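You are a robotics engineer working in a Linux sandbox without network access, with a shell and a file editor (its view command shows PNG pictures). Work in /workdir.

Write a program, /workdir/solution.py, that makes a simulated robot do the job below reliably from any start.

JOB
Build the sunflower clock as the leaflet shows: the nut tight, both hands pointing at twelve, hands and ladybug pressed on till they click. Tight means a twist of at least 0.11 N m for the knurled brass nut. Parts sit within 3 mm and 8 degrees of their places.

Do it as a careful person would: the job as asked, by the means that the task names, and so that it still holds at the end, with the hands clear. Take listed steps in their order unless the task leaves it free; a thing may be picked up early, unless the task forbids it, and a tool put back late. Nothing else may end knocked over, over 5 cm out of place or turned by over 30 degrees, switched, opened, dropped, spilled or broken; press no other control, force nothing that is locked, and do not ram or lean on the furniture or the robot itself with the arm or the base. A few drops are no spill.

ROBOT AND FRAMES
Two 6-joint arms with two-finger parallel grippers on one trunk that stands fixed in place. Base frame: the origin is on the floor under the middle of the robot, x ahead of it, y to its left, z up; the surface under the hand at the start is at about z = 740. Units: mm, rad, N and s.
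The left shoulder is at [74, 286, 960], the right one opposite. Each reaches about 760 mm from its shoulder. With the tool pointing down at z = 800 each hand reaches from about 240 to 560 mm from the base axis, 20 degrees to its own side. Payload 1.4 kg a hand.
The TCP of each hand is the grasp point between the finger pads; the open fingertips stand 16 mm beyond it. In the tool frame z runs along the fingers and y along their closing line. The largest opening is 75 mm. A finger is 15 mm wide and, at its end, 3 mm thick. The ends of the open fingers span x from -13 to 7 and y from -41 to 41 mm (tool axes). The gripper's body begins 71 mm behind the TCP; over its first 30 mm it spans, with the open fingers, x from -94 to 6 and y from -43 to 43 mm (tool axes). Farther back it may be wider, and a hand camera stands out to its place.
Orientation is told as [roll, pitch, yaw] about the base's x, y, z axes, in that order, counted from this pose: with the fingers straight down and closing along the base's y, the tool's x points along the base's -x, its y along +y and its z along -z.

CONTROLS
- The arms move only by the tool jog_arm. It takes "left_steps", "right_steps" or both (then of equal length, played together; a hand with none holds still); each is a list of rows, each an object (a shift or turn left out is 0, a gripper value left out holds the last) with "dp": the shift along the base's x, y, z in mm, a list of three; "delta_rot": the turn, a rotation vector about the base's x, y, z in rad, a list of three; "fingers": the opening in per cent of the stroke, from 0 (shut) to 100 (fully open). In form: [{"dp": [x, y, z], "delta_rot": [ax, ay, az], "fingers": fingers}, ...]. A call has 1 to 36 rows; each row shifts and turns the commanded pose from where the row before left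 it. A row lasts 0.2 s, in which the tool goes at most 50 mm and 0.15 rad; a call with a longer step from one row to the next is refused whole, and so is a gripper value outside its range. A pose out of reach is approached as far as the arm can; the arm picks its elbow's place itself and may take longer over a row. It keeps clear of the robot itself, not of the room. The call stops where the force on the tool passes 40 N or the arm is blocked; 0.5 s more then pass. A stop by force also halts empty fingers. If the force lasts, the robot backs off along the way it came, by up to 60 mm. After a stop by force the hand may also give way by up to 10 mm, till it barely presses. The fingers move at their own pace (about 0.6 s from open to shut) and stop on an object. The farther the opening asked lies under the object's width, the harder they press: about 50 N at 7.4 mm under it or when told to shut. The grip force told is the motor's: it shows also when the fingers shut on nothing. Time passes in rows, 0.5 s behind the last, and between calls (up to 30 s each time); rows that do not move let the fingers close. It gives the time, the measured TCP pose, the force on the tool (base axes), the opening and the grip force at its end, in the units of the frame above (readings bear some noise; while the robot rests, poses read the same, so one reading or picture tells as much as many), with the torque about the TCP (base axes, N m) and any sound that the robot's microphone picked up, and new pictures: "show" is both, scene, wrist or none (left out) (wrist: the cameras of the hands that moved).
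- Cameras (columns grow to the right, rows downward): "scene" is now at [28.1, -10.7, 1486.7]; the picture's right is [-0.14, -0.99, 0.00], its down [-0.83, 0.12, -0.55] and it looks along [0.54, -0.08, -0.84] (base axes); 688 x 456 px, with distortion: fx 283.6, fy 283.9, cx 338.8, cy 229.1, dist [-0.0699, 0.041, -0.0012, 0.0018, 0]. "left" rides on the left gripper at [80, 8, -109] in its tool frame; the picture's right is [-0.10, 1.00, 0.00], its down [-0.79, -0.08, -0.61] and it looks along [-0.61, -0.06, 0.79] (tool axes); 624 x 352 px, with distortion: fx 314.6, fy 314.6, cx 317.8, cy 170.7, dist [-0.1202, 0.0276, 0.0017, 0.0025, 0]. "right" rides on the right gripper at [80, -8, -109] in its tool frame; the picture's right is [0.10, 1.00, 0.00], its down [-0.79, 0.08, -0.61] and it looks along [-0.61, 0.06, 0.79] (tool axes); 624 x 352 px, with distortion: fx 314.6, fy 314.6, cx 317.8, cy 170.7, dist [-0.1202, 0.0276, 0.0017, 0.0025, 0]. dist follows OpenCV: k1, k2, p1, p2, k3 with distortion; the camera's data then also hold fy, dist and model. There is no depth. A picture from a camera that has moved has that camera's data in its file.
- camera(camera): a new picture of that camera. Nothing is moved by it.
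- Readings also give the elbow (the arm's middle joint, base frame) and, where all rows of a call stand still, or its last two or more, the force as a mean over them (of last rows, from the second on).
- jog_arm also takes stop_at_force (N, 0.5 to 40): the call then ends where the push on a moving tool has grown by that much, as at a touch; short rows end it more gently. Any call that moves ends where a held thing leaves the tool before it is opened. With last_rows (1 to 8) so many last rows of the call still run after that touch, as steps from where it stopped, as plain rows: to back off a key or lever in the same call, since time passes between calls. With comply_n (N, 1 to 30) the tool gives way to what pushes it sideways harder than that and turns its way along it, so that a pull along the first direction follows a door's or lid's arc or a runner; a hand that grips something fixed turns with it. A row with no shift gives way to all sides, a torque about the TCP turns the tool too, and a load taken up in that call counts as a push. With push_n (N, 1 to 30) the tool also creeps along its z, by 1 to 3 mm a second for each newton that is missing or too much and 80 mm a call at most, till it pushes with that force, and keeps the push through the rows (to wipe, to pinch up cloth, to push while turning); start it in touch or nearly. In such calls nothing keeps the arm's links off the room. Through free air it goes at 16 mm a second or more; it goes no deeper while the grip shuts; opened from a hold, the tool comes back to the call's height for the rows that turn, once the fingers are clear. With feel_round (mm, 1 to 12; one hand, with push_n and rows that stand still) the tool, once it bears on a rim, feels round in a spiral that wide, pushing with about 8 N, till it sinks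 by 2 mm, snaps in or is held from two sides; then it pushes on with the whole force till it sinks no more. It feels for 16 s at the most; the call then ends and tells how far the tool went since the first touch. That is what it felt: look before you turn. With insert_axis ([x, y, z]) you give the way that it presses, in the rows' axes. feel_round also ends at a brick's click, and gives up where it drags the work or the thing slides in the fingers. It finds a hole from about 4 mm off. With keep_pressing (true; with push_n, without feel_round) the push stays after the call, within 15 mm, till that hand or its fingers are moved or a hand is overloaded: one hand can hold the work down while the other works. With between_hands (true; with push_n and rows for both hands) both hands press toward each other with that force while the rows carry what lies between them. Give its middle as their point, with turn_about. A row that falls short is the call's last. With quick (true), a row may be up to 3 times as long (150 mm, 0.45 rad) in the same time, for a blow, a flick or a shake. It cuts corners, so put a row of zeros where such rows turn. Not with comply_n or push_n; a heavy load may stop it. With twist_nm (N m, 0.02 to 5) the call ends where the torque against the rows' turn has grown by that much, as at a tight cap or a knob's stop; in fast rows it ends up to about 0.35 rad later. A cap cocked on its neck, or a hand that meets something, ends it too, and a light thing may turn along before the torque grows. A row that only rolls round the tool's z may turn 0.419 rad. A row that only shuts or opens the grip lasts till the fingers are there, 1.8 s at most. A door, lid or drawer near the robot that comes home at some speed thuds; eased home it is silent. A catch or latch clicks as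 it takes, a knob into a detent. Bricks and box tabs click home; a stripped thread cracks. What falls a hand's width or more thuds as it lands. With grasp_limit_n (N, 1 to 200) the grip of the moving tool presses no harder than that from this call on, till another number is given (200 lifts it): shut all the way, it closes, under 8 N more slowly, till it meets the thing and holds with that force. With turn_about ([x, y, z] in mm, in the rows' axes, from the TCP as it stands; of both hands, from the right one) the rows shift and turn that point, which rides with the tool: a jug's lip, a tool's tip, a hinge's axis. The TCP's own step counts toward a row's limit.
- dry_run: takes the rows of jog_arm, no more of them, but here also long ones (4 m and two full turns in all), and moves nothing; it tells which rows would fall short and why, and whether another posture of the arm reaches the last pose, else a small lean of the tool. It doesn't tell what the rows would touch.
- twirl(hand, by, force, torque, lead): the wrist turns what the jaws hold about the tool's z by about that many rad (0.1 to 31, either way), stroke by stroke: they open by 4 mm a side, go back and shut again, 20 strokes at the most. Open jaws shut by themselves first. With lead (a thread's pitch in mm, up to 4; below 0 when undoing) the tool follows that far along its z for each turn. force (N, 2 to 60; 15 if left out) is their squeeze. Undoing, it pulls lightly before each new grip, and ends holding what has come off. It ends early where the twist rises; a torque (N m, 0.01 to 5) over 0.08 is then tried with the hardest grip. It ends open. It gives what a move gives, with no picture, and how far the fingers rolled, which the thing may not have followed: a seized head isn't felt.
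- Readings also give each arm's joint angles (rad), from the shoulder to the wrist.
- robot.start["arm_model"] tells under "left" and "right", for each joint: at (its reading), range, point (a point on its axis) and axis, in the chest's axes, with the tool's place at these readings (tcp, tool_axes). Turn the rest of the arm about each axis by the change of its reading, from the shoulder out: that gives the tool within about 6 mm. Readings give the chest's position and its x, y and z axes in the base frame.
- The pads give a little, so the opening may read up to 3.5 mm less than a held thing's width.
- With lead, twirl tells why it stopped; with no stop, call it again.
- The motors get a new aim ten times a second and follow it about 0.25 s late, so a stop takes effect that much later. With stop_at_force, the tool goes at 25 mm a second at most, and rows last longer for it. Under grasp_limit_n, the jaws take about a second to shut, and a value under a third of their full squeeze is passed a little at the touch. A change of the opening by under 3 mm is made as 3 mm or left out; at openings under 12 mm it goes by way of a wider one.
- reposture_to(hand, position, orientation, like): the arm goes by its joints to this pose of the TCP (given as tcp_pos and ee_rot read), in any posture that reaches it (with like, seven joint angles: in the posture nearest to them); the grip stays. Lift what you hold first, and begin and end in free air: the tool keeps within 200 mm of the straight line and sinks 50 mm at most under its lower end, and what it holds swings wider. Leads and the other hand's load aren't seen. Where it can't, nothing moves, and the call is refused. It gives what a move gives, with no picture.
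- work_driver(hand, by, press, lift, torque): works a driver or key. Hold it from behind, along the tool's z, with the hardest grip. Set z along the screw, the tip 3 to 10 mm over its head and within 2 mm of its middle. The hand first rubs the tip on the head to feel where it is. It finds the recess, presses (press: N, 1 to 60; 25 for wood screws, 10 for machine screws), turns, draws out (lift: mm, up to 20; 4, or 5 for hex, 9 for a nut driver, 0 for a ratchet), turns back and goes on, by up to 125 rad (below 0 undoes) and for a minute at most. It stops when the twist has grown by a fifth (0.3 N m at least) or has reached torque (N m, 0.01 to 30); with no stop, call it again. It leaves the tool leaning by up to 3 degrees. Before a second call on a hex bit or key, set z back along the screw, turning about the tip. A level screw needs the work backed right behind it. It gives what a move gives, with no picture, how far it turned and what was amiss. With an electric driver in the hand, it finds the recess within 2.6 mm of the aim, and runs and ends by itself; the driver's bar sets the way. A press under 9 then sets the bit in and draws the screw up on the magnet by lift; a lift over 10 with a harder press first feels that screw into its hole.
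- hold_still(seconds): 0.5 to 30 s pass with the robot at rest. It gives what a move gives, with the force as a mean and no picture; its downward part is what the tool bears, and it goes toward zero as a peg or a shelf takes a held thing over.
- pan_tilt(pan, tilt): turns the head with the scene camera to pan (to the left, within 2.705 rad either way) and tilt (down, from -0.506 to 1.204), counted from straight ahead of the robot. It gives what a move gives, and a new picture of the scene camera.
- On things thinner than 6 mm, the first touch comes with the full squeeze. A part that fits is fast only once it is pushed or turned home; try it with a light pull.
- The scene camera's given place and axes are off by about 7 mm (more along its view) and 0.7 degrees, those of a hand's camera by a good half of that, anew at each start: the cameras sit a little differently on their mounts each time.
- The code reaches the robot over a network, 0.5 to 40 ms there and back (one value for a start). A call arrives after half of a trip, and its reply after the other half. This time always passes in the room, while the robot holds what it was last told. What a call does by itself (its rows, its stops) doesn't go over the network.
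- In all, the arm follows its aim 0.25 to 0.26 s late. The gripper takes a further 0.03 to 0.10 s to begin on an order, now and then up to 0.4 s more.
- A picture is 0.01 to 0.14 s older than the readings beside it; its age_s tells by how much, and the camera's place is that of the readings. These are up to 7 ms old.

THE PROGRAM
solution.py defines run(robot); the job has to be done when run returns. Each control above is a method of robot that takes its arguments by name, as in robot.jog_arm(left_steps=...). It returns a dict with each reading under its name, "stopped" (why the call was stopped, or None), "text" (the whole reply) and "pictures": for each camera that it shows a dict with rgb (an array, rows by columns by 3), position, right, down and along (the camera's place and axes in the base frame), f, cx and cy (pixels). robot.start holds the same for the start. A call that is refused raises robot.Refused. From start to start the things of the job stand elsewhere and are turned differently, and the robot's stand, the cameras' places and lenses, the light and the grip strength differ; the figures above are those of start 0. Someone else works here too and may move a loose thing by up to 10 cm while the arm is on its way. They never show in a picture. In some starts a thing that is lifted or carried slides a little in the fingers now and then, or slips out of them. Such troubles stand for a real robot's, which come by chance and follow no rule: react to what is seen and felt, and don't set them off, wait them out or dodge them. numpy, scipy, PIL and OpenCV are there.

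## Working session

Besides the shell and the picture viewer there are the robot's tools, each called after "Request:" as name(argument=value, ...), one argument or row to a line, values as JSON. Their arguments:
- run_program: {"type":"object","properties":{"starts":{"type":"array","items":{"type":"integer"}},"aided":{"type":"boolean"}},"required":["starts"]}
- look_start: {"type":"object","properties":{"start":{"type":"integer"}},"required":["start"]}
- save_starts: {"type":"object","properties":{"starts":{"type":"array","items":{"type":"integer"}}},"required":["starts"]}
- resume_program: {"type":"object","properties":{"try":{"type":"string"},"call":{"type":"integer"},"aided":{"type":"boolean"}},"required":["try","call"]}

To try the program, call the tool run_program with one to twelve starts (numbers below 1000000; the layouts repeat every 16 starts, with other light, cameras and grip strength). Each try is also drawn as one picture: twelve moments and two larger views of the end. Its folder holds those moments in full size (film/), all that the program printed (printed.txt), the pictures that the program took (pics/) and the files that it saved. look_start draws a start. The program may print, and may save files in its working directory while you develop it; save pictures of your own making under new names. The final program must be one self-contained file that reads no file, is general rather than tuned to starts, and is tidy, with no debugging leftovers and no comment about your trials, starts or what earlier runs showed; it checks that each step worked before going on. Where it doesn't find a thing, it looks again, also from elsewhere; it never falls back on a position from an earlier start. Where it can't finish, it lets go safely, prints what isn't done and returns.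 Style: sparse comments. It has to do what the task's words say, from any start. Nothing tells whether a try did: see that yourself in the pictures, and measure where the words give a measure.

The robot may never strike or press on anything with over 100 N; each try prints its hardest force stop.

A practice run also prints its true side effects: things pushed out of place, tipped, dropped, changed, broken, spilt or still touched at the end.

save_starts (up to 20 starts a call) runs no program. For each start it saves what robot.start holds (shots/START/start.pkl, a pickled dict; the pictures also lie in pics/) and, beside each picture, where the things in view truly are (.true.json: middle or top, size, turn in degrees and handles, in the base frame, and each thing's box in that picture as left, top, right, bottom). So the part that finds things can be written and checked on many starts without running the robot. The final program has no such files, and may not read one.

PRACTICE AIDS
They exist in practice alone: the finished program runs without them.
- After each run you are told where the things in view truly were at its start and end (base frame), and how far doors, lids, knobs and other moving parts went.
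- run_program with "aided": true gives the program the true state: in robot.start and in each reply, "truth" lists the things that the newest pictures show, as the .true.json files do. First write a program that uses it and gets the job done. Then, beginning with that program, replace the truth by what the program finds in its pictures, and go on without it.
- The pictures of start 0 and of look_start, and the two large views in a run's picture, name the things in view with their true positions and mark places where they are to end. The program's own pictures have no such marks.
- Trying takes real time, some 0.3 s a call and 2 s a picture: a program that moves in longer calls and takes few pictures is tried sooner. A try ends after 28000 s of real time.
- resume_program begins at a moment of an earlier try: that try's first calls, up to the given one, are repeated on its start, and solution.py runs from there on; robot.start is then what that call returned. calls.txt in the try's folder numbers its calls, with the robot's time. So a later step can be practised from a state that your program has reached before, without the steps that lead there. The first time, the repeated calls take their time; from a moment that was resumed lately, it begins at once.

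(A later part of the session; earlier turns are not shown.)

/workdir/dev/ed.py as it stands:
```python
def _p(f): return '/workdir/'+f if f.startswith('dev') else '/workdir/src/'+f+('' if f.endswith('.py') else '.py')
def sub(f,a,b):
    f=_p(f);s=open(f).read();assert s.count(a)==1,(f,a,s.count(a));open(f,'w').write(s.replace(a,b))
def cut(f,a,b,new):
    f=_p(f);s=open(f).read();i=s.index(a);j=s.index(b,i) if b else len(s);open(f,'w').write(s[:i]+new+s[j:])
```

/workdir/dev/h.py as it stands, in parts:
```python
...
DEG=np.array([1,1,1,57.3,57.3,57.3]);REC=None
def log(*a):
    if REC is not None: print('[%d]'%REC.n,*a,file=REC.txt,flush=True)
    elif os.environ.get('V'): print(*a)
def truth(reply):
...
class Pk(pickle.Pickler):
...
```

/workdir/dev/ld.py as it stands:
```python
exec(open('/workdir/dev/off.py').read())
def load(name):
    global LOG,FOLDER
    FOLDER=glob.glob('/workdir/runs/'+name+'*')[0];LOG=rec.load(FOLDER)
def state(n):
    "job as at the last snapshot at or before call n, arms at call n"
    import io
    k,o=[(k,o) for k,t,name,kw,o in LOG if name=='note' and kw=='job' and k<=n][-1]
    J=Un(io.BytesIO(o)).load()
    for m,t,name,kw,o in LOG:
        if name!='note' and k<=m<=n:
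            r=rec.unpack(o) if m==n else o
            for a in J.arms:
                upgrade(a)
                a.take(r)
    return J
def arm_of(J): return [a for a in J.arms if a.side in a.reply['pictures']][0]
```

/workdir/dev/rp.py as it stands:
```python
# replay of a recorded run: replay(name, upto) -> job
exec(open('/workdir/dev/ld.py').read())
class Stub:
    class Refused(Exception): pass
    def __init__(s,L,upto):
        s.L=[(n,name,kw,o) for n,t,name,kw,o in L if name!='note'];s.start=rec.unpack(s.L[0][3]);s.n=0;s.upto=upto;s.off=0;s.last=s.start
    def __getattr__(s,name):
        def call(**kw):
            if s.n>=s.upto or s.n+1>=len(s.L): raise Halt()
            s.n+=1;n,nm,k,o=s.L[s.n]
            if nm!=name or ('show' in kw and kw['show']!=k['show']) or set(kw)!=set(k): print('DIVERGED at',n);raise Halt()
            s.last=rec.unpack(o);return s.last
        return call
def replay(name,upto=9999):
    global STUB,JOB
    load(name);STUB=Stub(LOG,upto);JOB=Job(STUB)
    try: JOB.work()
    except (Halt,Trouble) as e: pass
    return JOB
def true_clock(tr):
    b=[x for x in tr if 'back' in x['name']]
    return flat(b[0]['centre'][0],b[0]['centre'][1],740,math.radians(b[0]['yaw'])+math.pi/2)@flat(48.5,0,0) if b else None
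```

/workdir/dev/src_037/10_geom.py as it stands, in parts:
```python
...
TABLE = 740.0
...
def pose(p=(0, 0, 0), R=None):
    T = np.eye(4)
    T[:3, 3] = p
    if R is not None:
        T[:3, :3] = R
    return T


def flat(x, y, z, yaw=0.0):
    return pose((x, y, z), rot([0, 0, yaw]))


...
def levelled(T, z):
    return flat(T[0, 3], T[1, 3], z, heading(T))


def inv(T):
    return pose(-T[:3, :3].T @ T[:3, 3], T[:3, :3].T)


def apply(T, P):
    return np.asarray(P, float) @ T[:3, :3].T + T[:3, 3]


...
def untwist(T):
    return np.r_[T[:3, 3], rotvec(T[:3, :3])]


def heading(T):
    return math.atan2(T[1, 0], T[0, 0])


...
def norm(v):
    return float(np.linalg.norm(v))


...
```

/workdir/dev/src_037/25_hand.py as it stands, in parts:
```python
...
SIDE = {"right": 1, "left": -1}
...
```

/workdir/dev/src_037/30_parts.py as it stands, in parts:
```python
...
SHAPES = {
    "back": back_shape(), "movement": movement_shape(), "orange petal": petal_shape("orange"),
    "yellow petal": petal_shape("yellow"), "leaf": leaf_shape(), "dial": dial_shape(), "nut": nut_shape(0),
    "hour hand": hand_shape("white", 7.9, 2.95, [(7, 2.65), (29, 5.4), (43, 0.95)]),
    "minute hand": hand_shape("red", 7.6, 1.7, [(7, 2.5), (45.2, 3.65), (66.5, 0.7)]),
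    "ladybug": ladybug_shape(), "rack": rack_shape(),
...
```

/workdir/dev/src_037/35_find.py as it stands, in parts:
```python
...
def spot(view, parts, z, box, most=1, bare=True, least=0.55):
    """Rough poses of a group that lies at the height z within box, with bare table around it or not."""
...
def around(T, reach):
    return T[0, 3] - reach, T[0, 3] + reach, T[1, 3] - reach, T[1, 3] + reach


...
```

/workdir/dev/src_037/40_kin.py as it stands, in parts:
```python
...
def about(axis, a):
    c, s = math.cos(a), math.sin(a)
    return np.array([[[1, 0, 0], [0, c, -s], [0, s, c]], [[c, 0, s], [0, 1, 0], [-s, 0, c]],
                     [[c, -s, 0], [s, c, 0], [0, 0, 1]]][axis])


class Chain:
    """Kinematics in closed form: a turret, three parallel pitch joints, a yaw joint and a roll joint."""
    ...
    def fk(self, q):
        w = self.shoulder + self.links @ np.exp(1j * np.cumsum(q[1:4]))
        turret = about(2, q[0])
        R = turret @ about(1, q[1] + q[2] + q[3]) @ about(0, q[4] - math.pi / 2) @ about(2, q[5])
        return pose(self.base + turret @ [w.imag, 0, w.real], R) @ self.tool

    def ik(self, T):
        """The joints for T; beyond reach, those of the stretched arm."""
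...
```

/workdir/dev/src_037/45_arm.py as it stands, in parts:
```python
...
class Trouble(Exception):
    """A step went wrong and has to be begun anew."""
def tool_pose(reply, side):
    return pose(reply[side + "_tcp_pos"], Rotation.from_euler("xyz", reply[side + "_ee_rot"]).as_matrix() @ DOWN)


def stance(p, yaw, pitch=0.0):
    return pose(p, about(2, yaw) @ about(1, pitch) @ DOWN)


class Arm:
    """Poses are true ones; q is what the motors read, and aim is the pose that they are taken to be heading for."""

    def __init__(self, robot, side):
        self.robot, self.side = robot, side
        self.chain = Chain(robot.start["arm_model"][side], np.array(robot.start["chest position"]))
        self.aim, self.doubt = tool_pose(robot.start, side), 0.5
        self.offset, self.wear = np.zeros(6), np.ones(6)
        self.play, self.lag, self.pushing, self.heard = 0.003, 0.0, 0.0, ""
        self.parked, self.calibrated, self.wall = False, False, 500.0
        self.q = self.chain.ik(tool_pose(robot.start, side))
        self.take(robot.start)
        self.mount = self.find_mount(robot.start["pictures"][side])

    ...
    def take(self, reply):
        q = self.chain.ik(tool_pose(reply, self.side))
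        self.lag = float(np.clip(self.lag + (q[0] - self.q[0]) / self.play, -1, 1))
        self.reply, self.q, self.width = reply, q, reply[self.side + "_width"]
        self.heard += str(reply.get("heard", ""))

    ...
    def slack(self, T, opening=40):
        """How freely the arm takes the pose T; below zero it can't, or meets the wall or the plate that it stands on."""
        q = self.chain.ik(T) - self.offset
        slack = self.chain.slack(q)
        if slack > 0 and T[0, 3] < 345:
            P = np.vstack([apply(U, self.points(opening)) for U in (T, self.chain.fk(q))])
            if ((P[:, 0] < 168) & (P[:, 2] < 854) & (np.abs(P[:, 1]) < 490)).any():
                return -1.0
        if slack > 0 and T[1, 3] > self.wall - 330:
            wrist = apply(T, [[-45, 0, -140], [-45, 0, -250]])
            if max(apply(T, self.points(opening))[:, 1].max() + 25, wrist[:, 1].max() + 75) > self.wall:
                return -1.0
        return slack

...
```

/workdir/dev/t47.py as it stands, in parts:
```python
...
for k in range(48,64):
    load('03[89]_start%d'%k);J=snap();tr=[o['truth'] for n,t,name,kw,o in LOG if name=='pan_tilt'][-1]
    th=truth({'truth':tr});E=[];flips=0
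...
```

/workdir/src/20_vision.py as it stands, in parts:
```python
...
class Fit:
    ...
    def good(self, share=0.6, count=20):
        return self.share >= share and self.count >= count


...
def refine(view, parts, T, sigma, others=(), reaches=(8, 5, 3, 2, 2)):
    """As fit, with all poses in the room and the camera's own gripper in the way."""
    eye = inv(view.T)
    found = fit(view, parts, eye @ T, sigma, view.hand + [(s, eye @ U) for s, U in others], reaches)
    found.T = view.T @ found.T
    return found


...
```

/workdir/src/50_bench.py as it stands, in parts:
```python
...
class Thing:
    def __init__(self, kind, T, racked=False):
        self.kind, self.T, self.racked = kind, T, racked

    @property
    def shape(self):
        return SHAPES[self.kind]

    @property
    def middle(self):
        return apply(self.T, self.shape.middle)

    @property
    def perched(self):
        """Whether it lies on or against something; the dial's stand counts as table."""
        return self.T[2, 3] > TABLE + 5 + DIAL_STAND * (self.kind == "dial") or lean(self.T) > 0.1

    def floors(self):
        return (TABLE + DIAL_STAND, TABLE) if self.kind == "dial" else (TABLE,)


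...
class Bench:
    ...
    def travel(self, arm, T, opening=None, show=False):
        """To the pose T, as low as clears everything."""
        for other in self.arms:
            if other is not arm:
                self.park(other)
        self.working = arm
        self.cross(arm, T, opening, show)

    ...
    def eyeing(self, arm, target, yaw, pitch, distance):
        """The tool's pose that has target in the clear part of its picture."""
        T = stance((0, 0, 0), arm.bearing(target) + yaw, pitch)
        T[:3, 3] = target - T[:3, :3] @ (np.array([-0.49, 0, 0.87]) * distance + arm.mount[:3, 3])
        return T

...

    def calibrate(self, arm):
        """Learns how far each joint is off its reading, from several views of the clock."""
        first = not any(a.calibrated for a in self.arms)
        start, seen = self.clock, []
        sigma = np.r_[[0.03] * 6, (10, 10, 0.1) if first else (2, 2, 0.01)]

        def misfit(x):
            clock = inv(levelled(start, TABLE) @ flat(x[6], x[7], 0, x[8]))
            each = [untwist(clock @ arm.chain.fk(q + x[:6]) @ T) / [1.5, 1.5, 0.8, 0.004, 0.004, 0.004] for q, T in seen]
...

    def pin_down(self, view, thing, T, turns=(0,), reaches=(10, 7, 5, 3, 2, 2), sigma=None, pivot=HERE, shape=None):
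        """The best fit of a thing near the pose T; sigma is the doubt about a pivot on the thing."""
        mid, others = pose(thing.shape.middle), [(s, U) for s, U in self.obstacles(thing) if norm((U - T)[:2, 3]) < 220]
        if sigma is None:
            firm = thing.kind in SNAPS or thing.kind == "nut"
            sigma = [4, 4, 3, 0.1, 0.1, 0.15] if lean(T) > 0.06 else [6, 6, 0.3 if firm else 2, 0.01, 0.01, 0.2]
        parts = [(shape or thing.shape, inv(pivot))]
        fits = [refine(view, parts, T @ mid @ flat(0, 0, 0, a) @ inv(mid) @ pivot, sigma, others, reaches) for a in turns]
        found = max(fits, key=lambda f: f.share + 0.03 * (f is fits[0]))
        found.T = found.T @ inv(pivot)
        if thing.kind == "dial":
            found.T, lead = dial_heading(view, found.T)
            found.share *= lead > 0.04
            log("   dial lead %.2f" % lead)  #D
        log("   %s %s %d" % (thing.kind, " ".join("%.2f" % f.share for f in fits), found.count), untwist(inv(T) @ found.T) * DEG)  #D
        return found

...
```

```bash
cd /workdir && cat > dev/t50.py <<'EOF'
exec(open('/workdir/dev/rp.py').read())
ALL=pickle.load(open('/workdir/dev/cal16.pkl','rb'))
np.set_printoptions(precision=1,suppress=True,linewidth=200)
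W=np.array([1.5,1.5,0.8,.004,.004,.004])
def models(ch):
    yield 'base t',lambda q,x:pose(x[6:9])@ch.fk(q+x[:6]),[50]*3
    def turret(q,x):
        return pose(about(2,q[0])@x[6:9])@ch.fk(q+x[:6])
    yield 'turret t',turret,[50]*3
    def part(q,x):
        A,B=ch.fk(q),ch.fk(q+x[:6]);return pose(A[:3,3]+(B-A)[:3,3]*x[6],B[:3,:3])
    yield 'scaled',part,[1]
    def sep(q,x):
        return pose(ch.fk(q+x[6:12])[:3,3],ch.fk(q+x[:6])[:3,:3])
    yield 'sep',sep,[.03]*6
for k,D in ALL.items():
    ch=Chain.__new__(Chain);ch.__dict__.update(D[0]['chain'])
    for name,f,s in models(ch):
        sg=np.r_[[.1]*6,s]
        def res(x): return np.concatenate([untwist(inv(d['C'])@f(d['j'],x)@d['S'])/W for d in D]+[x/sg])
        o=least_squares(res,np.zeros(len(sg)),x_scale=sg);x=o.x
        r=res(x)[:24].reshape(-1,6)*W*DEG
        print(k,'%-8s'%name,'%5.1f'%(r/W/DEG).__pow__(2).sum(),x[:6]*1e3,x[6:]*(1e3 if name=='sep' else 1),'rms',np.sqrt((r**2).mean(0)))
EOF
python dev/t50.py
```

```text
48 base t     8.0 [-21.   -4.   32.  -21.1 -49.9 -56.2] [4.8 2.  6.6] rms [1.  0.5 0.5 0.1 0.1 0.1]
48 turret t   7.6 [-21.2  -4.8  35.9 -24.1 -49.9 -56.4] [5.7 0.8 7.2] rms [0.9 0.4 0.5 0.1 0.1 0.2]
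48 scaled    12.0 [-19.3   1.1  -5.1  10.4 -49.7 -54.6] [0.8] rms [1.8 0.3 0.5 0.1 0.1 0.1]
48 sep       10.9 [-18.8   2.3   2.3   2.3 -49.5 -54.1] [ -4.1 -10.8  13.3 -12.3 -13.7 -32.1] rms [1.6 0.8 0.4 0.1 0.2 0.1]
49 base t     3.3 [ -4.9   1.4  27.9 -36.2 -25.2   6.1] [ 1.6 -1.5  8.3] rms [0.6 0.4 0.2 0.1 0.1 0.1]
49 turret t   3.1 [ -6.3   0.1  37.1 -44.1 -25.3   4.8] [ 2.4 -1.4 10. ] rms [0.6 0.2 0.2 0.1 0.1 0.1]
49 scaled     8.9 [ -3.4 -12.3  -7.9  12.9 -25.    7.6] [0.3] rms [1.3 0.3 0.8 0.1 0.1 0.1]
49 sep        8.8 [ -3.5  -2.4  -2.4  -2.4 -24.9   7.5] [ 1.1 -1.8 -3.8  5.5 -3.5 -1.7] rms [1.3 0.4 0.8 0.1 0.1 0.1]
50 base t     5.0 [ -8.1   1.5  29.5 -58.7 -19.7  10.7] [-5.  -0.5  9.3] rms [0.6 0.6 0.3 0.1 0.1 0.1]
50 turret t   5.1 [ -8.4   1.6  29.2 -58.5 -19.8  10.3] [-4.7  2.   9.2] rms [0.7 0.6 0.3 0.1 0.1 0.1]
50 scaled    30.4 [  0.8 -23.8  25.6 -30.4 -18.9  19.2] [0.5] rms [1.6 0.7 1.8 0.1 0.2 0.1]
50 sep       29.7 [ -5.2  -9.6  -9.6  -9.6 -19.4  13.3] [ 1.7 -5.2  2.4 -3.5 -7.5  8. ] rms [1.7 0.8 1.8 0.1 0.2 0.1]
51 base t     3.5 [  6.8 -10.1  43.  -16.2   4.8  53.3] [10.1 -2.4  7.2] rms [0.7 0.2 0.3 0.1 0.2 0. ]
51 turret t   5.1 [  4.8 -10.4  44.2 -17.1   4.6  51.4] [ 9.3 -4.1  7.4] rms [0.8 0.9 0.3 0.1 0.1 0. ]
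51 scaled    11.9 [  9.7  36.3 -40.7  21.3   5.2  55.9] [-0.3] rms [1.8 0.9 0.7 0.  0.2 0. ]
51 sep        9.2 [ 7.4  5.6  5.6  5.6  4.9 53.9] [ -0.7 -14.   16.4 -11.2  10.2  12.2] rms [1.3 0.8 0.7 0.1 0.2 0. ]
52 base t     8.3 [-12.4   0.7  22.5 -25.2 -18.3  22.3] [-0.8  0.1  5.5] rms [0.7 0.6 0.6 0.1 0.1 0.2]
52 turret t   8.3 [-13.2   0.6  22.7 -25.3 -18.3  21.5] [-0.5  1.   5.5] rms [0.7 0.6 0.6 0.1 0.1 0.2]
52 scaled    17.0 [ -7.4  20.9 -36.8  13.1 -17.4  26.9] [-0.2] rms [1.3 1.  1.1 0.1 0.1 0.2]
52 sep       15.7 [-10.3  -0.9  -0.9  -0.9 -18.   24.2] [-3.  -6.6 11.2 -6.7 -2.1 10.2] rms [1.2 0.8 1.1 0.1 0.1 0.2]
53 base t     4.6 [  6.5   2.2   3.1 -33.4  46.7 -31.8] [-9.9  5.7  3.2] rms [0.5 0.7 0.2 0.1 0.1 0.1]
53 turret t   4.4 [  8.2   2.9   1.3 -32.2  47.1 -30.2] [-5.3  9.5  3.1] rms [0.7 0.4 0.2 0.1 0.1 0.1]
53 scaled    23.5 [ 31.  -16.7  19.  -30.6  51.6  -8.6] [0.9] rms [1.1 0.8 1.3 0.3 0.2 0.1]
53 sep       15.8 [  5.3  -9.7  -9.7  -9.7  46.1 -32.9] [13.1 -2.6 -3.8 -3.1  8.2 -3.8] rms [0.9 0.6 1.3 0.1 0.1 0.1]
55 base t    12.3 [ -9.7  -4.4  21.7 105.1 -18.2  -2.5] [27.4 -1.7 -1.9] rms [0.9 1.1 0.7 0.1 0.2 0.2]
55 turret t  21.7 [-16.2  -5.2  25.8 101.9 -18.7  -8.8] [24.8 -9.8 -1.3] rms [0.8 2.5 0.7 0.2 0.2 0.2]
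55 scaled   194.5 [-55.1  55.4 -52.1 119.7 -21.2 -46.4] [0.6] rms [4.5 2.  4.4 0.5 0.4 0.2]
55 sep      139.0 [-11.3  41.4  41.4  41.4 -19.2  -4. ] [-24.4  -9.5  35.8  -3.3  12.8 -33.9] rms [2.5 2.6 4.2 0.1 0.2 0.2]
56 base t     5.3 [-17.2  -1.2   4.2  26.  -28.  -22.6] [ 3.7  2.7 -0.3] rms [0.6 0.5 0.5 0.1 0.1 0.1]
56 turret t   5.3 [-18.2  -1.2   4.1  26.1 -28.2 -23.5] [ 4.6  1.2 -0.3] rms [0.5 0.6 0.5 0.1 0.1 0.1]
56 scaled    10.4 [-20.4   6.7  -3.8  26.5 -28.6 -25.6] [0.6] rms [0.9 0.7 0.9 0.1 0.1 0.2]
56 sep       10.0 [-14.8   9.8   9.8   9.8 -27.6 -20.2] [ -8.4   0.4   3.9   8.4  -7.  -14.8] rms [0.7 0.9 0.9 0.1 0.1 0.1]
57 base t     2.0 [ 13.7  -5.3  11.8  -5.2  28.  -25.3] [ 3.6 -0.3  2.2] rms [0.7 0.4 0.2 0.  0.1 0.1]
57 turret t   2.4 [ 13.1  -4.5   8.7  -3.   27.9 -25.9] [ 2.7 -1.6  1.8] rms [0.7 0.5 0.2 0.  0.1 0.1]
57 scaled     3.8 [  8.2   4.3 -16.7  13.4  27.  -30.6] [0.6] rms [0.7 0.8 0.3 0.1 0.1 0.1]
57 sep        3.0 [ 12.    0.4   0.4   0.4  27.6 -26.9] [  1.9  -4.5   2.   -5.2   8.7 -20.3] rms [0.6 0.8 0.3 0.  0.1 0.1]
58 base t     2.3 [-2.1 -2.6 11.7 13.4  8.4 10.6] [5.5 0.9 1.9] rms [0.2 0.4 0.3 0.1 0.  0.1]
58 turret t   2.6 [-3.5 -2.6 11.7 13.4  8.1  9.2] [ 5.4 -0.9  1.9] rms [0.2 0.5 0.3 0.1 0.  0.1]
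58 scaled     5.7 [-11.2   8.7 -13.9  27.8   6.9   1.8] [0.5] rms [0.8 0.3 0.6 0.2 0.  0.1]
58 sep        3.6 [-0.5  7.6  7.6  7.6  8.6 12.1] [-5.6 -4.4  8.  -2.3  6.4  0.8] rms [0.3 0.4 0.5 0.1 0.1 0.1]
59 base t     2.1 [  4.4  -1.1   3.   41.    7.7 -41. ] [ 9.6  1.2 -0.1] rms [0.4 0.3 0.1 0.1 0.1 0. ]
59 turret t   3.1 [  5.   -0.9   2.7  41.1   7.8 -40.4] [ 9.2 -2.9 -0.1] rms [0.5 0.8 0.1 0.1 0.1 0. ]
59 scaled    12.5 [-14.3  15.5 -15.2  42.7   4.7 -58.9] [0.3] rms [1.  1.  0.9 0.2 0.1 0. ]
59 sep        8.1 [  1.1  14.5  14.5  14.5   7.1 -44.1] [ -2.1  -3.8  10.5  -3.9   8.9 -20.5] rms [0.7 1.  0.8 0.1 0.1 0. ]
60 base t     3.7 [ 9.7 -1.3  4.3 81.4 29.9 41.7] [17.3 -1.1 -2. ] rms [0.5 0.7 0.4 0.1 0.1 0.1]
60 turret t   6.8 [ 5.7 -1.   3.1 82.3 29.2 37.9] [13.6 -8.8 -2.2] rms [1.3 0.7 0.4 0.1 0.1 0.1]
60 scaled    69.3 [-21.   35.  -41.1  90.7  24.7  12.6] [0.7] rms [1.  2.5 2.5 0.3 0.3 0.2]
60 sep       49.6 [ 9.3 28.7 28.7 28.7 29.5 41.4] [-8.9  6.1  2.8 28.1 34.  -1.3] rms [1.2 1.6 2.5 0.1 0.1 0.1]
61 base t     8.4 [  2.6  -4.4  17.   59.   -9.2 -42.4] [19.4 -1.1  0.2] rms [0.7 0.8 0.4 0.1 0.2 0.1]
61 turret t  12.2 [  1.7  -4.8  18.6  57.8  -9.4 -43.3] [17.6 -8.1  0.4] rms [0.7 1.7 0.4 0.1 0.2 0.1]
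61 scaled   122.3 [-24.1  40.3 -51.3  83.5 -11.6 -67.7] [0.6] rms [4.1 1.5 3.3 0.3 0.3 0.2]
61 sep       98.3 [  2.   24.6  24.6  24.6  -9.5 -42.6] [-11.2  -0.4   8.8   5.5   9.2 -33.6] rms [2.9 1.9 3.3 0.1 0.2 0.1]
62 base t     7.1 [ 22.1  -5.6  28.3  -6.6  97.8 -22.6] [5.5 9.2 4.7] rms [0.7 0.7 0.4 0.1 0.2 0.1]
62 turret t   7.7 [ 21.   -5.2  26.2  -5.   97.7 -23.8] [7.8 7.6 4.3] rms [0.6 1.  0.4 0.1 0.2 0.1]
62 scaled    28.0 [ 34.6  15.9 -26.4  26.   98.4 -10.5] [0.6] rms [2.2 1.5 1.2 0.2 0.2 0.1]
62 sep       17.3 [ 21.7   5.4   5.4   5.4  97.  -23. ] [ 18.5 -11.3  17.4 -21.5  49.5 -16.4] rms [1.  1.1 1.2 0.1 0.2 0.1]
63 base t     3.5 [-12.4   1.4  -0.8  48.6 -36.8 -70.2] [10.6  0.4 -0.8] rms [0.3 0.3 0.3 0.1 0.1 0.1]
63 turret t   4.8 [-14.5   1.4  -0.8  48.7 -37.2 -72.2] [10.2 -2.  -0.8] rms [0.2 0.9 0.3 0.1 0.1 0.1]
63 scaled    28.7 [-25.2  33.6 -45.   61.5 -39.2 -82.2] [0.6] rms [1.7 1.  1.6 0.2 0.  0.1]
63 sep       26.1 [-14.7  16.9  16.9  16.9 -37.4 -72.2] [ -9.    6.   -2.5   9.4  -6.6 -44.9] rms [1.3 1.2 1.7 0.1 0.1 0.1]
```

```bash
cd /workdir && cat > dev/t51.py <<'EOF'
exec(open('/workdir/dev/rp.py').read())
ALL=pickle.load(open('/workdir/dev/cal16.pkl','rb'))
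np.set_printoptions(precision=1,suppress=True,linewidth=200)
W=np.array([1.5,1.5,0.8,.004,.004,.004]);E=[];X=[]
for k,D in ALL.items():
    ch=Chain.__new__(Chain);ch.__dict__.update(D[0]['chain'])
    load('03[89]_start%d'%k);st=[o for n,t,name,kw,o in LOG if name!='note'][0];side='right' if ch.base[1]<0 else 'left'
    q0=ch.ik(tool_pose(st,side))
    f=lambda q,x:pose(x[6:9])@ch.fk(q+x[:6]);sg=np.r_[.02,.01,.03,.06,.06,.06,30,30,30]
    def res(x): return np.concatenate([untwist(inv(d['C'])@f(d['j'],x)@d['S'])/W for d in D]+[x/sg])
    x=least_squares(res,np.zeros(9),x_scale=sg).x
    e=(f(q0,x)-ch.fk(q0))[:3,3];E.append(e);X.append(x)
    print(k,side,x[:6]*1e3,x[6:],'at start',ch.fk(q0)[:3,3],e)
print(np.mean(E,0),np.std(E,0));X=np.array(X);print(X.mean(0)*np.r_[[1e3]*6,1,1,1],X.std(0)*np.r_[[1e3]*6,1,1,1])
EOF
python dev/t51.py
```

```text
48 right [-18.   -1.5  20.8 -12.3 -49.4 -53.3] [3.6 0.6 4.9] at start [ 300.4 -256.8  958.1] [0.7 1.7 0.8]
49 right [ -4.2   2.   14.5 -23.5 -25.    6.8] [ 0.1 -2.2  5.5] at start [ 354.9 -299.4  958.6] [2. 1. 1.]
50 right [ -6.8   2.1  21.3 -51.1 -19.6  11.9] [-5.4 -1.4  7.6] at start [ 315.5 -104.7  958.7] [-0.1  3.9  1.1]
51 right [ 5.6 -5.7 24.5 -1.9  4.6 52.1] [ 7.5 -2.7  4.5] at start [ 353.3 -251.4  958.8] [ 1.6 -0.4  0.8]
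52 right [-11.1   1.4  17.9 -21.3 -18.1  23.5] [-0.9 -0.6  4.7] at start [ 314.2 -109.7  959.1] [0.1 0.5 0.1]
53 right [  5.8   1.7   2.3 -32.2  46.5 -32.4] [-10.    5.9   2.9] at start [ 285.7 -425.2  955.8] [-6.  -4.1  2. ]
55 right [ -8.4  -2.6  18.4 106.7 -18.1  -1.2] [27.2 -2.3 -2. ] at start [ 285.3 -173.3  998.6] [  0.1 -13.8   0.9]
56 right [-14.3  -0.7   3.6  26.1 -27.4 -19.7] [ 4.3  1.5 -0.2] at start [ 279.2 -440.4  957.6] [-2.   4.9 -0.3]
57 right [ 10.8  -2.8   5.7  -1.6  27.4 -28.1] [2.4 0.5 1.7] at start [ 344.7 -190.2  959.7] [ 1.7 -2.3  0.9]
58 right [-1.8 -1.1  7.  16.7  8.4 10.9] [5.  0.6 1.3] at start [ 290.6 -163.  1015. ] [ 1.  -3.   0.7]
59 right [  4.   -0.5   3.4  40.1   7.6 -41.3] [9.5 1.3 0.3] at start [ 297.6 -149.7 1026.2] [ 0.5 -5.5  1.3]
60 right [ 7.6 -0.8  4.9 80.3 29.5 39.7] [16.8 -0.3 -1.7] at start [ 301.4 -142.1  960.1] [  0.1 -11.    0.6]
61 right [  2.6  -2.8  13.5  61.   -9.2 -42.4] [19.  -1.3 -0. ] at start [ 308.7 -126.4  959.7] [  2.3 -10.4   0.8]
62 right [ 18.5  -3.5  20.6  -1.   97.3 -26.2] [ 4.2 10.4  3.7] at start [ 350.5 -182.5  958.6] [ 3.  -2.3 -0.3]
63 right [ -9.8   0.9   1.1  47.3 -36.3 -67.7] [11.1 -0.6 -0.6] at start [ 253.  -474.4 1004.5] [ 3.8  6.3 -0.2]
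[ 0.6 -2.3  0.7] [2.2 5.7 0.6]
[ -1.3  -0.9  12.   15.6   1.2 -11.2   6.3   0.6   2.2] [ 9.9  2.2  8.  42.9 36.2 33.8  9.2  3.3  2.8]
```

```bash
cd /workdir && cat > dev/t52.py <<'EOF'
exec(open('/workdir/dev/rp.py').read())
ALL=pickle.load(open('/workdir/dev/cal16.pkl','rb'))
np.set_printoptions(precision=1,suppress=True,linewidth=200)
W=np.array([1.5,1.5,0.8,.004,.004,.004])
for hx,hz in ((250,960),(300,960),(350,960),(400,960),(300,880),(350,880)):
  E=[];C=[];X=[]
  for k,D in ALL.items():
    ch=Chain.__new__(Chain);ch.__dict__.update(D[0]['chain'])
    home=ch.ik(stance([hx,ch.base[1],hz],0))
    def f(q,x): return pose(x[6:9]+(ch.fk(home)-ch.fk(home+x[:6]))[:3,3])@ch.fk(q+x[:6])
    sg=np.r_[.012,.005,.018,.05,.05,.05,2,2,1.5,12,12,.1]
    def res(x): return np.concatenate([untwist(inv(d['C']@flat(x[9],x[10],0,x[11]))@f(d['j'],x)@d['S'])/W for d in D]+[x/sg])
    o=least_squares(res,np.zeros(12),x_scale=sg);x=o.x;E.append(np.r_[(D[0]['C'][:2,:2]@x[9:11]),x[11]*57.3]);C.append(2*o.cost);X.append(x)
  print(hx,hz,'clock err',np.mean(E,0),np.std(E,0),np.abs(E).max(0),'cost',np.array(C),np.mean(X,0)[6:9])
EOF
python dev/t52.py
```

```text
250 960 clock err [0.5 0.6 0.1] [2.3 1.  0.6] [5.3 2.7 1.2] cost [12.1  5.4  8.1  8.  10.   6.8 18.9  6.3  3.6  3.1  4.4  8.9 11.9 13.4  7.4] [-0.  -0.   0.8]
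300 960 clock err [0.5 0.6 0.1] [2.3 1.  0.6] [5.3 2.8 1.2] cost [12.1  5.4  8.1  8.1 10.   6.8 19.   6.3  3.7  3.1  4.5  9.  12.  13.6  7.5] [-0.  -0.   0.9]
350 960 clock err [0.4 0.6 0.1] [2.3 1.  0.6] [5.2 2.9 1.2] cost [12.1  5.3  8.1  8.2 10.   6.8 19.1  6.3  3.9  3.2  4.6  9.1 12.1 13.7  7.5] [-0. -0.  1.]
400 960 clock err [0.2 0.6 0.1] [2.3 1.1 0.6] [5.  2.9 1.2] cost [12.1  5.3  8.1  8.3 10.   6.8 19.2  6.3  4.   3.2  4.7  9.2 12.2 13.8  7.5] [-0. -0.  1.]
300 880 clock err [1.1 0.6 0.1] [2.1 1.  0.6] [5.5 2.9 1.2] cost [12.3  5.6  8.3  8.4  9.9  6.9 19.4  6.3  3.8  3.2  4.6  9.2 12.3 14.   7.5] [-0.  -0.   1.1]
350 880 clock err [1.  0.7 0.1] [2.1 1.  0.6] [5.5 2.9 1.2] cost [12.2  5.5  8.2  8.5  9.9  6.8 19.5  6.3  3.9  3.2  4.6  9.3 12.3 14.1  7.5] [-0.  -0.   1.1]
```

```bash
cd /workdir && ls runs | tail -30; for r in runs/037_start40 runs/037_start47 runs/028*; do echo $r; grep -h "   clock" $(find $r -name log.txt) | awk '{print $3}' | tr '\n' ' '; echo; done; cat $(find runs/038_start54 -name log.txt) | cut -c1-200
```

```text
028_start4
029_start10
029_start9
030_start33
030_start42
031_start24
031_start31
032_start24
033_start24
034_start24
035_start24
036_start24
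037_start40
037_start47
038_start48
038_start49
038_start50
038_start51
038_start52
038_start53
038_start54
038_start55
039_start56
039_start57
039_start58
039_start59
039_start60
039_start61
039_start62
039_start63
runs/037_start40
0.94 0.89 0.94 0.85 0.77 0.77 0.80 0.67 0.67 0.82 0.87 0.81 0.88 0.77 0.80 0.83 0.79 0.80 0.78 0.80 0.80 0.78 0.78 0.78 0.78 0.78 0.78 0.78 0.77 0.80 
runs/037_start47
0.95 0.87 0.92 0.85 0.93 0.90 0.91 0.87 0.84 0.81 0.79 0.69 0.68 0.73 0.80 0.86 0.87 0.90 0.85 0.71 0.64 0.70 0.76 0.63 0.54 0.81 0.85 0.82 0.87 0.74 0.75 0.74 0.73 0.78 0.81 0.69 0.42 0.40 0.69 0.66 0.64 0.71 0.54 0.52 0.53 0.52 0.47 0.55 0.68 0.65 0.66 0.58 0.59 0.58 0.71 0.61 0.67 0.67 0.66 0.65 0.70 0.71 0.68 0.72 0.62 0.64 0.04 0.38 0.40 0.40 0.42 0.46 0.26 0.29 0.29 0.30 0.32 0.16 0.30 0.29 0.32 0.31 0.29 0.30 0.30 0.28 0.31 0.30 0.32 0.29 0.32 0.32 0.28 0.32 0.28 0.32 0.29 
runs/028_start4
0.80 0.67 0.66 0.70 0.73 0.72 0.73 0.69 0.71 0.70 0.67 0.66 0.65 0.66 0.66 0.65 0.69 0.77 0.71 0.71 0.73 0.72 0.71 0.72 0.72 0.72 0.62 0.53 0.68 
[3] edge 566.0
[5] survey [] [('nut', array([ 399., -385.])), ('hou', array([ 441., -397.])), ('min', array([ 482., -407.])), ('mov', array([ 613., -247.])), ('ora', array([328.,  66.])), ('ora', array([351., 338.])
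[6]    clock 0.93 480 [-4.5  4.1 -0.9 -0.3 -1.6  6. ]
[6]  cal [-4.5  4.1 -0.9 -0.3 -1.6  6. ] [  -17.3    -1.2    -1.     21.2   -15.9    16.4 -7159.7 -2229.8    72.4]
[7]    clock 0.60 313 [ -9.3 -61.8  -0.   -1.3  -0.8 -31.3]
[7]  cal [ -9.3 -61.8  -0.   -1.3  -0.8 -31.3] [  -6.6  123.9 -196.8   96.1  -90.7  -36.2 3012.3 7236.6 -122.6]
[8]    clock 0.66 326 [   0.1  -33.6   -5.5   -1.9    3.  -105.3]
[8]  cal [   0.1  -33.6   -5.5   -1.9    3.  -105.3] [   -21.4    109.    -171.4    138.5   -174.3   -503.6 -14096.1   3028.3   -287.2]
[9]    clock 0.54 279 [ 12.5 -38.9 -10.4 -13.2  -0.9 -70.4]
[9]  cal [ 12.5 -38.9 -10.4 -13.2  -0.9 -70.4] [    91.7    126.3   -212.9    118.2     52.9    314.  -14331.   -3149.1  -1309. ]
```

```bash
cd /workdir && cat > /tmp/e.py <<'EOF'
exec(open('/workdir/dev/ed.py').read())
sub('45_arm','''    """Poses are true ones; q is what the motors read, and aim is the pose that they are taken to be heading for."""''',
'''    """q is what the motors read, and aim is the pose that they are taken to be heading for.

    Other poses are true ones: they allow for an offset of each joint and a shift of the whole arm."""''')
sub('45_arm','''self.offset, self.wear = np.zeros(6), np.ones(6)''','''self.offset, self.shift, self.wear = np.zeros(6), np.zeros(3), np.ones(6)''')
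sub('45_arm','''        q = self.chain.ik(tool_pose(reply, self.side))
        self.lag''','''        q = self.chain.ik(pose(self.shift) @ tool_pose(reply, self.side))
        self.lag''')
sub('45_arm','''    @property
    def joints(self):''','''    def likely_shift(self, offset):
        """The shift that goes with these offsets, since the tool's place is read rightly at the arm's rest pose."""
        rest = self.chain.ik(stance(self.chain.base + [320, 0, 940], 0))
        return (self.chain.fk(rest) - self.chain.fk(rest + offset))[:3, 3]

    def correct(self, offset, shift):
        self.chain.base, self.aim = self.chain.base + shift - self.shift, pose(shift - self.shift) @ self.aim
        self.offset, self.shift = offset, shift

    @property
    def joints(self):''')
sub('45_arm','''for U in (T, self.chain.fk(q))])''','''for U in (T, pose(-self.shift) @ self.chain.fk(q))])''')
cut('50_bench','    def calibrate(self, arm):','    def pin_down(self','''    def explain(self, arm, seen, start, doubt, split):
        """The arm's errors and the clock's poses that best explain the views, if it was moved before the view split."""
        sigma = np.r_[0.012, 0.005, 0.018, 0.05, 0.05, 0.05, 2, 2, 2, doubt, 60, 60, 0.3]

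        def unpack(x):
            before = levelled(start, TABLE) @ flat(x[9], x[10], 0, x[11])
            return x[:6], arm.likely_shift(x[:6]) + x[6:9], before, before @ flat(x[12], x[13], 0, x[14])

        def misfit(x):
            offset, shift, *clocks = unpack(x)
            each = [untwist(inv(clocks[n >= split]) @ pose(shift - arm.shift) @ arm.chain.fk(q + offset) @ T)
                    for n, (q, T) in enumerate(seen)]
            return np.r_[(np.array(each) / [1.5, 1.5, 0.8, 0.004, 0.004, 0.004]).ravel(), x / sigma]

        best = least_squares(misfit, np.zeros(15), x_scale=sigma)
        return 2 * best.cost + 25 * (split < len(seen)), unpack(best.x)

    def calibrate(self, arm):
        """Learns how far the arm is off its readings, from several views of the clock."""
        first = not any(a.calibrated for a in self.arms)
        start, seen, doubt = self.clock, [], (10, 10, 0.1) if first else (2, 2, 0.01)
        grid = list(itertools.product((0, 0.45, -0.45, 0.7, -0.7, 0.9, -0.9), (0.1, -0.2, -0.4, -0.55, -0.7), range(255, 450, 45)))
        for wish in ((0.9 * SIDE[arm.side], -0.2, 255), (0, -0.55, 255), (0, 0.1, 255), (-0.9 * SIDE[arm.side], -0.2, 255)):
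            grid.sort(key=lambda view: norm(np.subtract(view, wish) / [1, 0.8, 250]))
            poses = ((view, self.eyeing(arm, levelled(self.clock, TABLE)[:3, 3], *view)) for view in grid)
            chosen, T = next(((view, T) for view, T in poses if arm.slack(T, 75) > 0.02 and T[2, 3] > 835), (None, None))
            if T is None:
                break
            grid = [view for view in grid if view[:2] != chosen[:2]]
            self.travel(arm, T, show=True)
            view = arm.view()
            found = self.clock_in(view, [20, 20, 20, 0.1, 0.1, 0.1], (30, 20, 14, 10, 8, 5, 3, 2, 2))
            if found is not None:
                seen.append((arm.joints - arm.offset, arm.mount @ inv(view.T) @ found))
                options = [self.explain(arm, seen, start, doubt, split) for split in range(len(seen) + 1)]
                cost, (offset, shift, before, self.clock) = min(options, key=lambda option: option[0])
                arm.correct(offset, shift)
                log(" cal", np.array([c for c, _ in options]), offset * 1e3, shift, (before - start)[:2, 3], (self.clock - before)[:2, 3])  #D
        if len(seen) < 2 or cost > 150:
            arm.correct(np.zeros(6), np.zeros(3))
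            raise Trouble("the %s hand's camera doesn't find the clock" % arm.side)
        arm.calibrated = True
        if first:
            self.skew = (before - start)[:3, 3] * [1, 1, 0]
            for T in [t.T for t in self.loose] + list(self.fixtures.values()) + [self.rack]:
                T[:3, 3] += self.skew

    def clock_in(self, view, sigma, reaches, others=()):
        found = refine(view, self.built, self.clock, sigma, others, reaches)
        moved = inv(self.clock) @ found.T
        if not found.good(0.5, 40) or norm(moved[:2, 3]) > 20 or abs(heading(moved)) > 0.25:
            for T in spot(view, self.built, TABLE, around(self.clock, 130), least=0.4):
                for U in (flat(*T[:3, 3], heading(self.clock)), T):
                    again = refine(view, self.built, U, np.maximum(sigma, [8, 8, 3, 0, 0, 0.1]), others, (20, 14, 8, 5, 3, 2, 2))
                    found = again if again.share > found.share + 0.02 else found
        log("   clock %.2f %d" % (found.share, found.count), untwist(inv(self.clock) @ found.T) * DEG)  #D
        if self.held and self.held.kind == "dial" and not found.good(0.3, 30) and found.total < 70:
            return self.clock
        return found.T if found.good(0.3, 30) else None

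''')
EOF
python /tmp/e.py && cat dev/ld.py dev/off.py dev/x3.py && cat > dev/t53.py <<'EOF'
exec(open('/workdir/dev/rp.py').read())
import io,contextlib
for k in map(int,sys.argv[1:]):
    t0=time.time();J=replay('03[89]_start%d'%k)
    C=true_clock([o['truth'] for n,t,name,kw,o in LOG if name!='note' and o.get('truth')][-1])
    tr=[o['truth'] for n,t,name,kw,o in LOG if name=='pan_tilt'][-1]
    th=truth({'truth':tr});E=[]
    for n,T in th:
        if n=='back': continue
        m=apply(T,SHAPES[n].middle);t=min([t for t in J.loose if t.kind==n],key=lambda t:norm(t.middle-m));E.append((t.middle-m)[:2])
    E=np.array(E)
    print(k,'clock',untwist(inv(C)@J.clock)[[0,1,5]]*[1,1,57.3],'loose mean',E.mean(0),'max %.0f'%np.abs(E).max(),'skew',J.skew,[a.calibrated for a in J.arms],'%.0fs'%(time.time()-t0),flush=True)
    b=io.BytesIO()
    J.robot=None
    for a in J.arms: a.robot=None
    Pk(b).dump(J);open('/workdir/dev/snap%d.pkl'%k,'wb').write(b.getvalue())
EOF
(python dev/t53.py 48 49 50 51 52 53 55 56 > /tmp/a.txt &  python dev/t53.py 57 58 59 60 61 62 63 > /tmp/b.txt; wait); cat /tmp/a.txt /tmp/b.txt; V=1 python dev/t53.py 54 | cut -c1-220
```

```text
exec(open('/workdir/dev/off.py').read())
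def load(name):
    global LOG,FOLDER
    FOLDER=glob.glob('/workdir/runs/'+name+'*')[0];LOG=rec.load(FOLDER)
def state(n):
    "job as at the last snapshot at or before call n, arms at call n"
    import io
    k,o=[(k,o) for k,t,name,kw,o in LOG if name=='note' and kw=='job' and k<=n][-1]
    J=Un(io.BytesIO(o)).load()
    for m,t,name,kw,o in LOG:
        if name!='note' and k<=m<=n:
            r=rec.unpack(o) if m==n else o
            for a in J.arms:
                upgrade(a)
                a.take(r)
    return J
def arm_of(J): return [a for a in J.arms if a.side in a.reply['pictures']][0]
import glob,pickle,json,sys,os
for f in sorted(glob.glob('/workdir/src/[0-9]*.py'))+['/workdir/dev/h.py']: exec(compile(open(f).read(),f,'exec'))
exec('def draw'+open('/workdir/dev/v.py').read().split('def draw')[1].split('def bundle')[0])

def run(robot):
    global REC
    REC=rec.Rec(robot);REC.txt=open('log.txt','w');job=Job(REC)
    job.survey();job.calibrate(job.nearest(job.clock[:3,3]));snapshot(job)
48 clock [-1.4  0.3  0.9] loose mean [-7.4  0.9] max 9 skew [-16.2   8.    0. ] [True, False] 10s
49 clock [-0.7 -1.1  0.1] loose mean [-6.1  3. ] max 11 skew [-14.5   9.6   0. ] [True, False] 9s
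50 clock [-0.9  0.4  0.3] loose mean [-6.1  3.4] max 12 skew [-11.7   0.1   0. ] [True, False] 7s
51 clock [-0.5 -0.9 -0.4] loose mean [-3.3 -1.7] max 10 skew [-1.3  3.6  0. ] [True, False] 8s
52 clock [-0.6  1.   0.5] loose mean [-3.1 -0.3] max 11 skew [-9.5 -4.6  0. ] [True, False] 10s
53 clock [ 5.6  0.8 -0.5] loose mean [0.6 5.2] max 8 skew [-7.3 -5.6  0. ] [True, False] 8s
55 clock [0.9 3.9 0.6] loose mean [-0.4  6.4] max 13 skew [-8. -8.  0.] [True, False] 9s
56 clock [0.5 1.7 0.8] loose mean [-8.1  1.9] max 12 skew [-8.3 -4.7  0. ] [True, False] 11s
57 clock [-0.6 -0.1 -0.9] loose mean [0.6 1.7] max 5 skew [6.  3.8 0. ] [True, False] 9s
58 clock [1.2 1.3 0. ] loose mean [-1.6  7. ] max 17 skew [-7.6 -3.1  0. ] [True, False] 9s
59 clock [ 2.6 -0.1 -0.4] loose mean [-0.4  2.9] max 8 skew [-12.2  -8.4   0. ] [True, False] 7s
60 clock [ 1.6 -3.  -0.1] loose mean [0.4 1.9] max 12 skew [14.1 -4.7  0. ] [True, False] 7s
61 clock [ 1.   1.1 -0.3] loose mean [-6.8  1.3] max 12 skew [-20.8 -13.1   0. ] [True, False] 9s
62 clock [ 3.8 -1.2 -1.3] loose mean [2.3 0.5] max 9 skew [-5.  -3.5  0. ] [True, False] 7s
63 clock [-0.   1.2  0.3] loose mean [-1.8  4.7] max 9 skew [-8.9  7.7  0. ] [True, False] 7s
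edge 566.0
survey [] [('nut', array([ 399., -385.])), ('hou', array([ 441., -397.])), ('min', array([ 482., -407.])), ('mov', array([ 613., -247.])), ('ora', array([328.,  66.])), ('ora', array([351., 338.])), ('ora', array([531., 
   clock 0.93 480 [-4.5  4.1 -0.9 -0.3 -1.6  6. ]
 cal [26.1  2. ] [ -3.   -0.6   2.3  14.5 -14.8  33.7] [ 4.3 -3.1  0.9] [-5.4  1.9] [0. 0.]
   clock 0.93 342 [ -9.3 -62.2   0.   -1.1  -0.4  -1.3]
 cal [830.5  30.2 810. ] [ -1.9  -0.5   1.    8.4 -12.4  82.2] [ 2.3 -5.1  0.6] [-4.8  0.6] [-18.3 -60.7]
   clock 0.89 341 [-1.2 -0.3 -0.3 -0.1 -0.   0.2]
 cal [1136.4   31.3  837.  1121.6] [ -1.9  -0.6   2.7   6.6 -12.7  84.1] [ 2.3 -5.2  1. ] [-4.9  0.5] [-19.1 -60.8]
   clock 0.73 353 [ 0.2  0.   1.4 -0.3 -0.3 -0. ]
 cal [1299.3   35.5  842.5 1149.8 1288.8] [ -2.1   0.5   4.5   3.4 -15.8  80.4] [ 2.1 -5.5  1.6] [-5.3  0.9] [-19.  -60.9]
PLAN movement [ 607.3 -246.5] ('right', -0.35, 3.14) seat [0. 0.] via [410.  40.]
54 clock [ 1.3 -0.   0.4] loose mean [-7.4  3.5] max 11 skew [-5.3  0.9  0. ] [True, False] 12s
```

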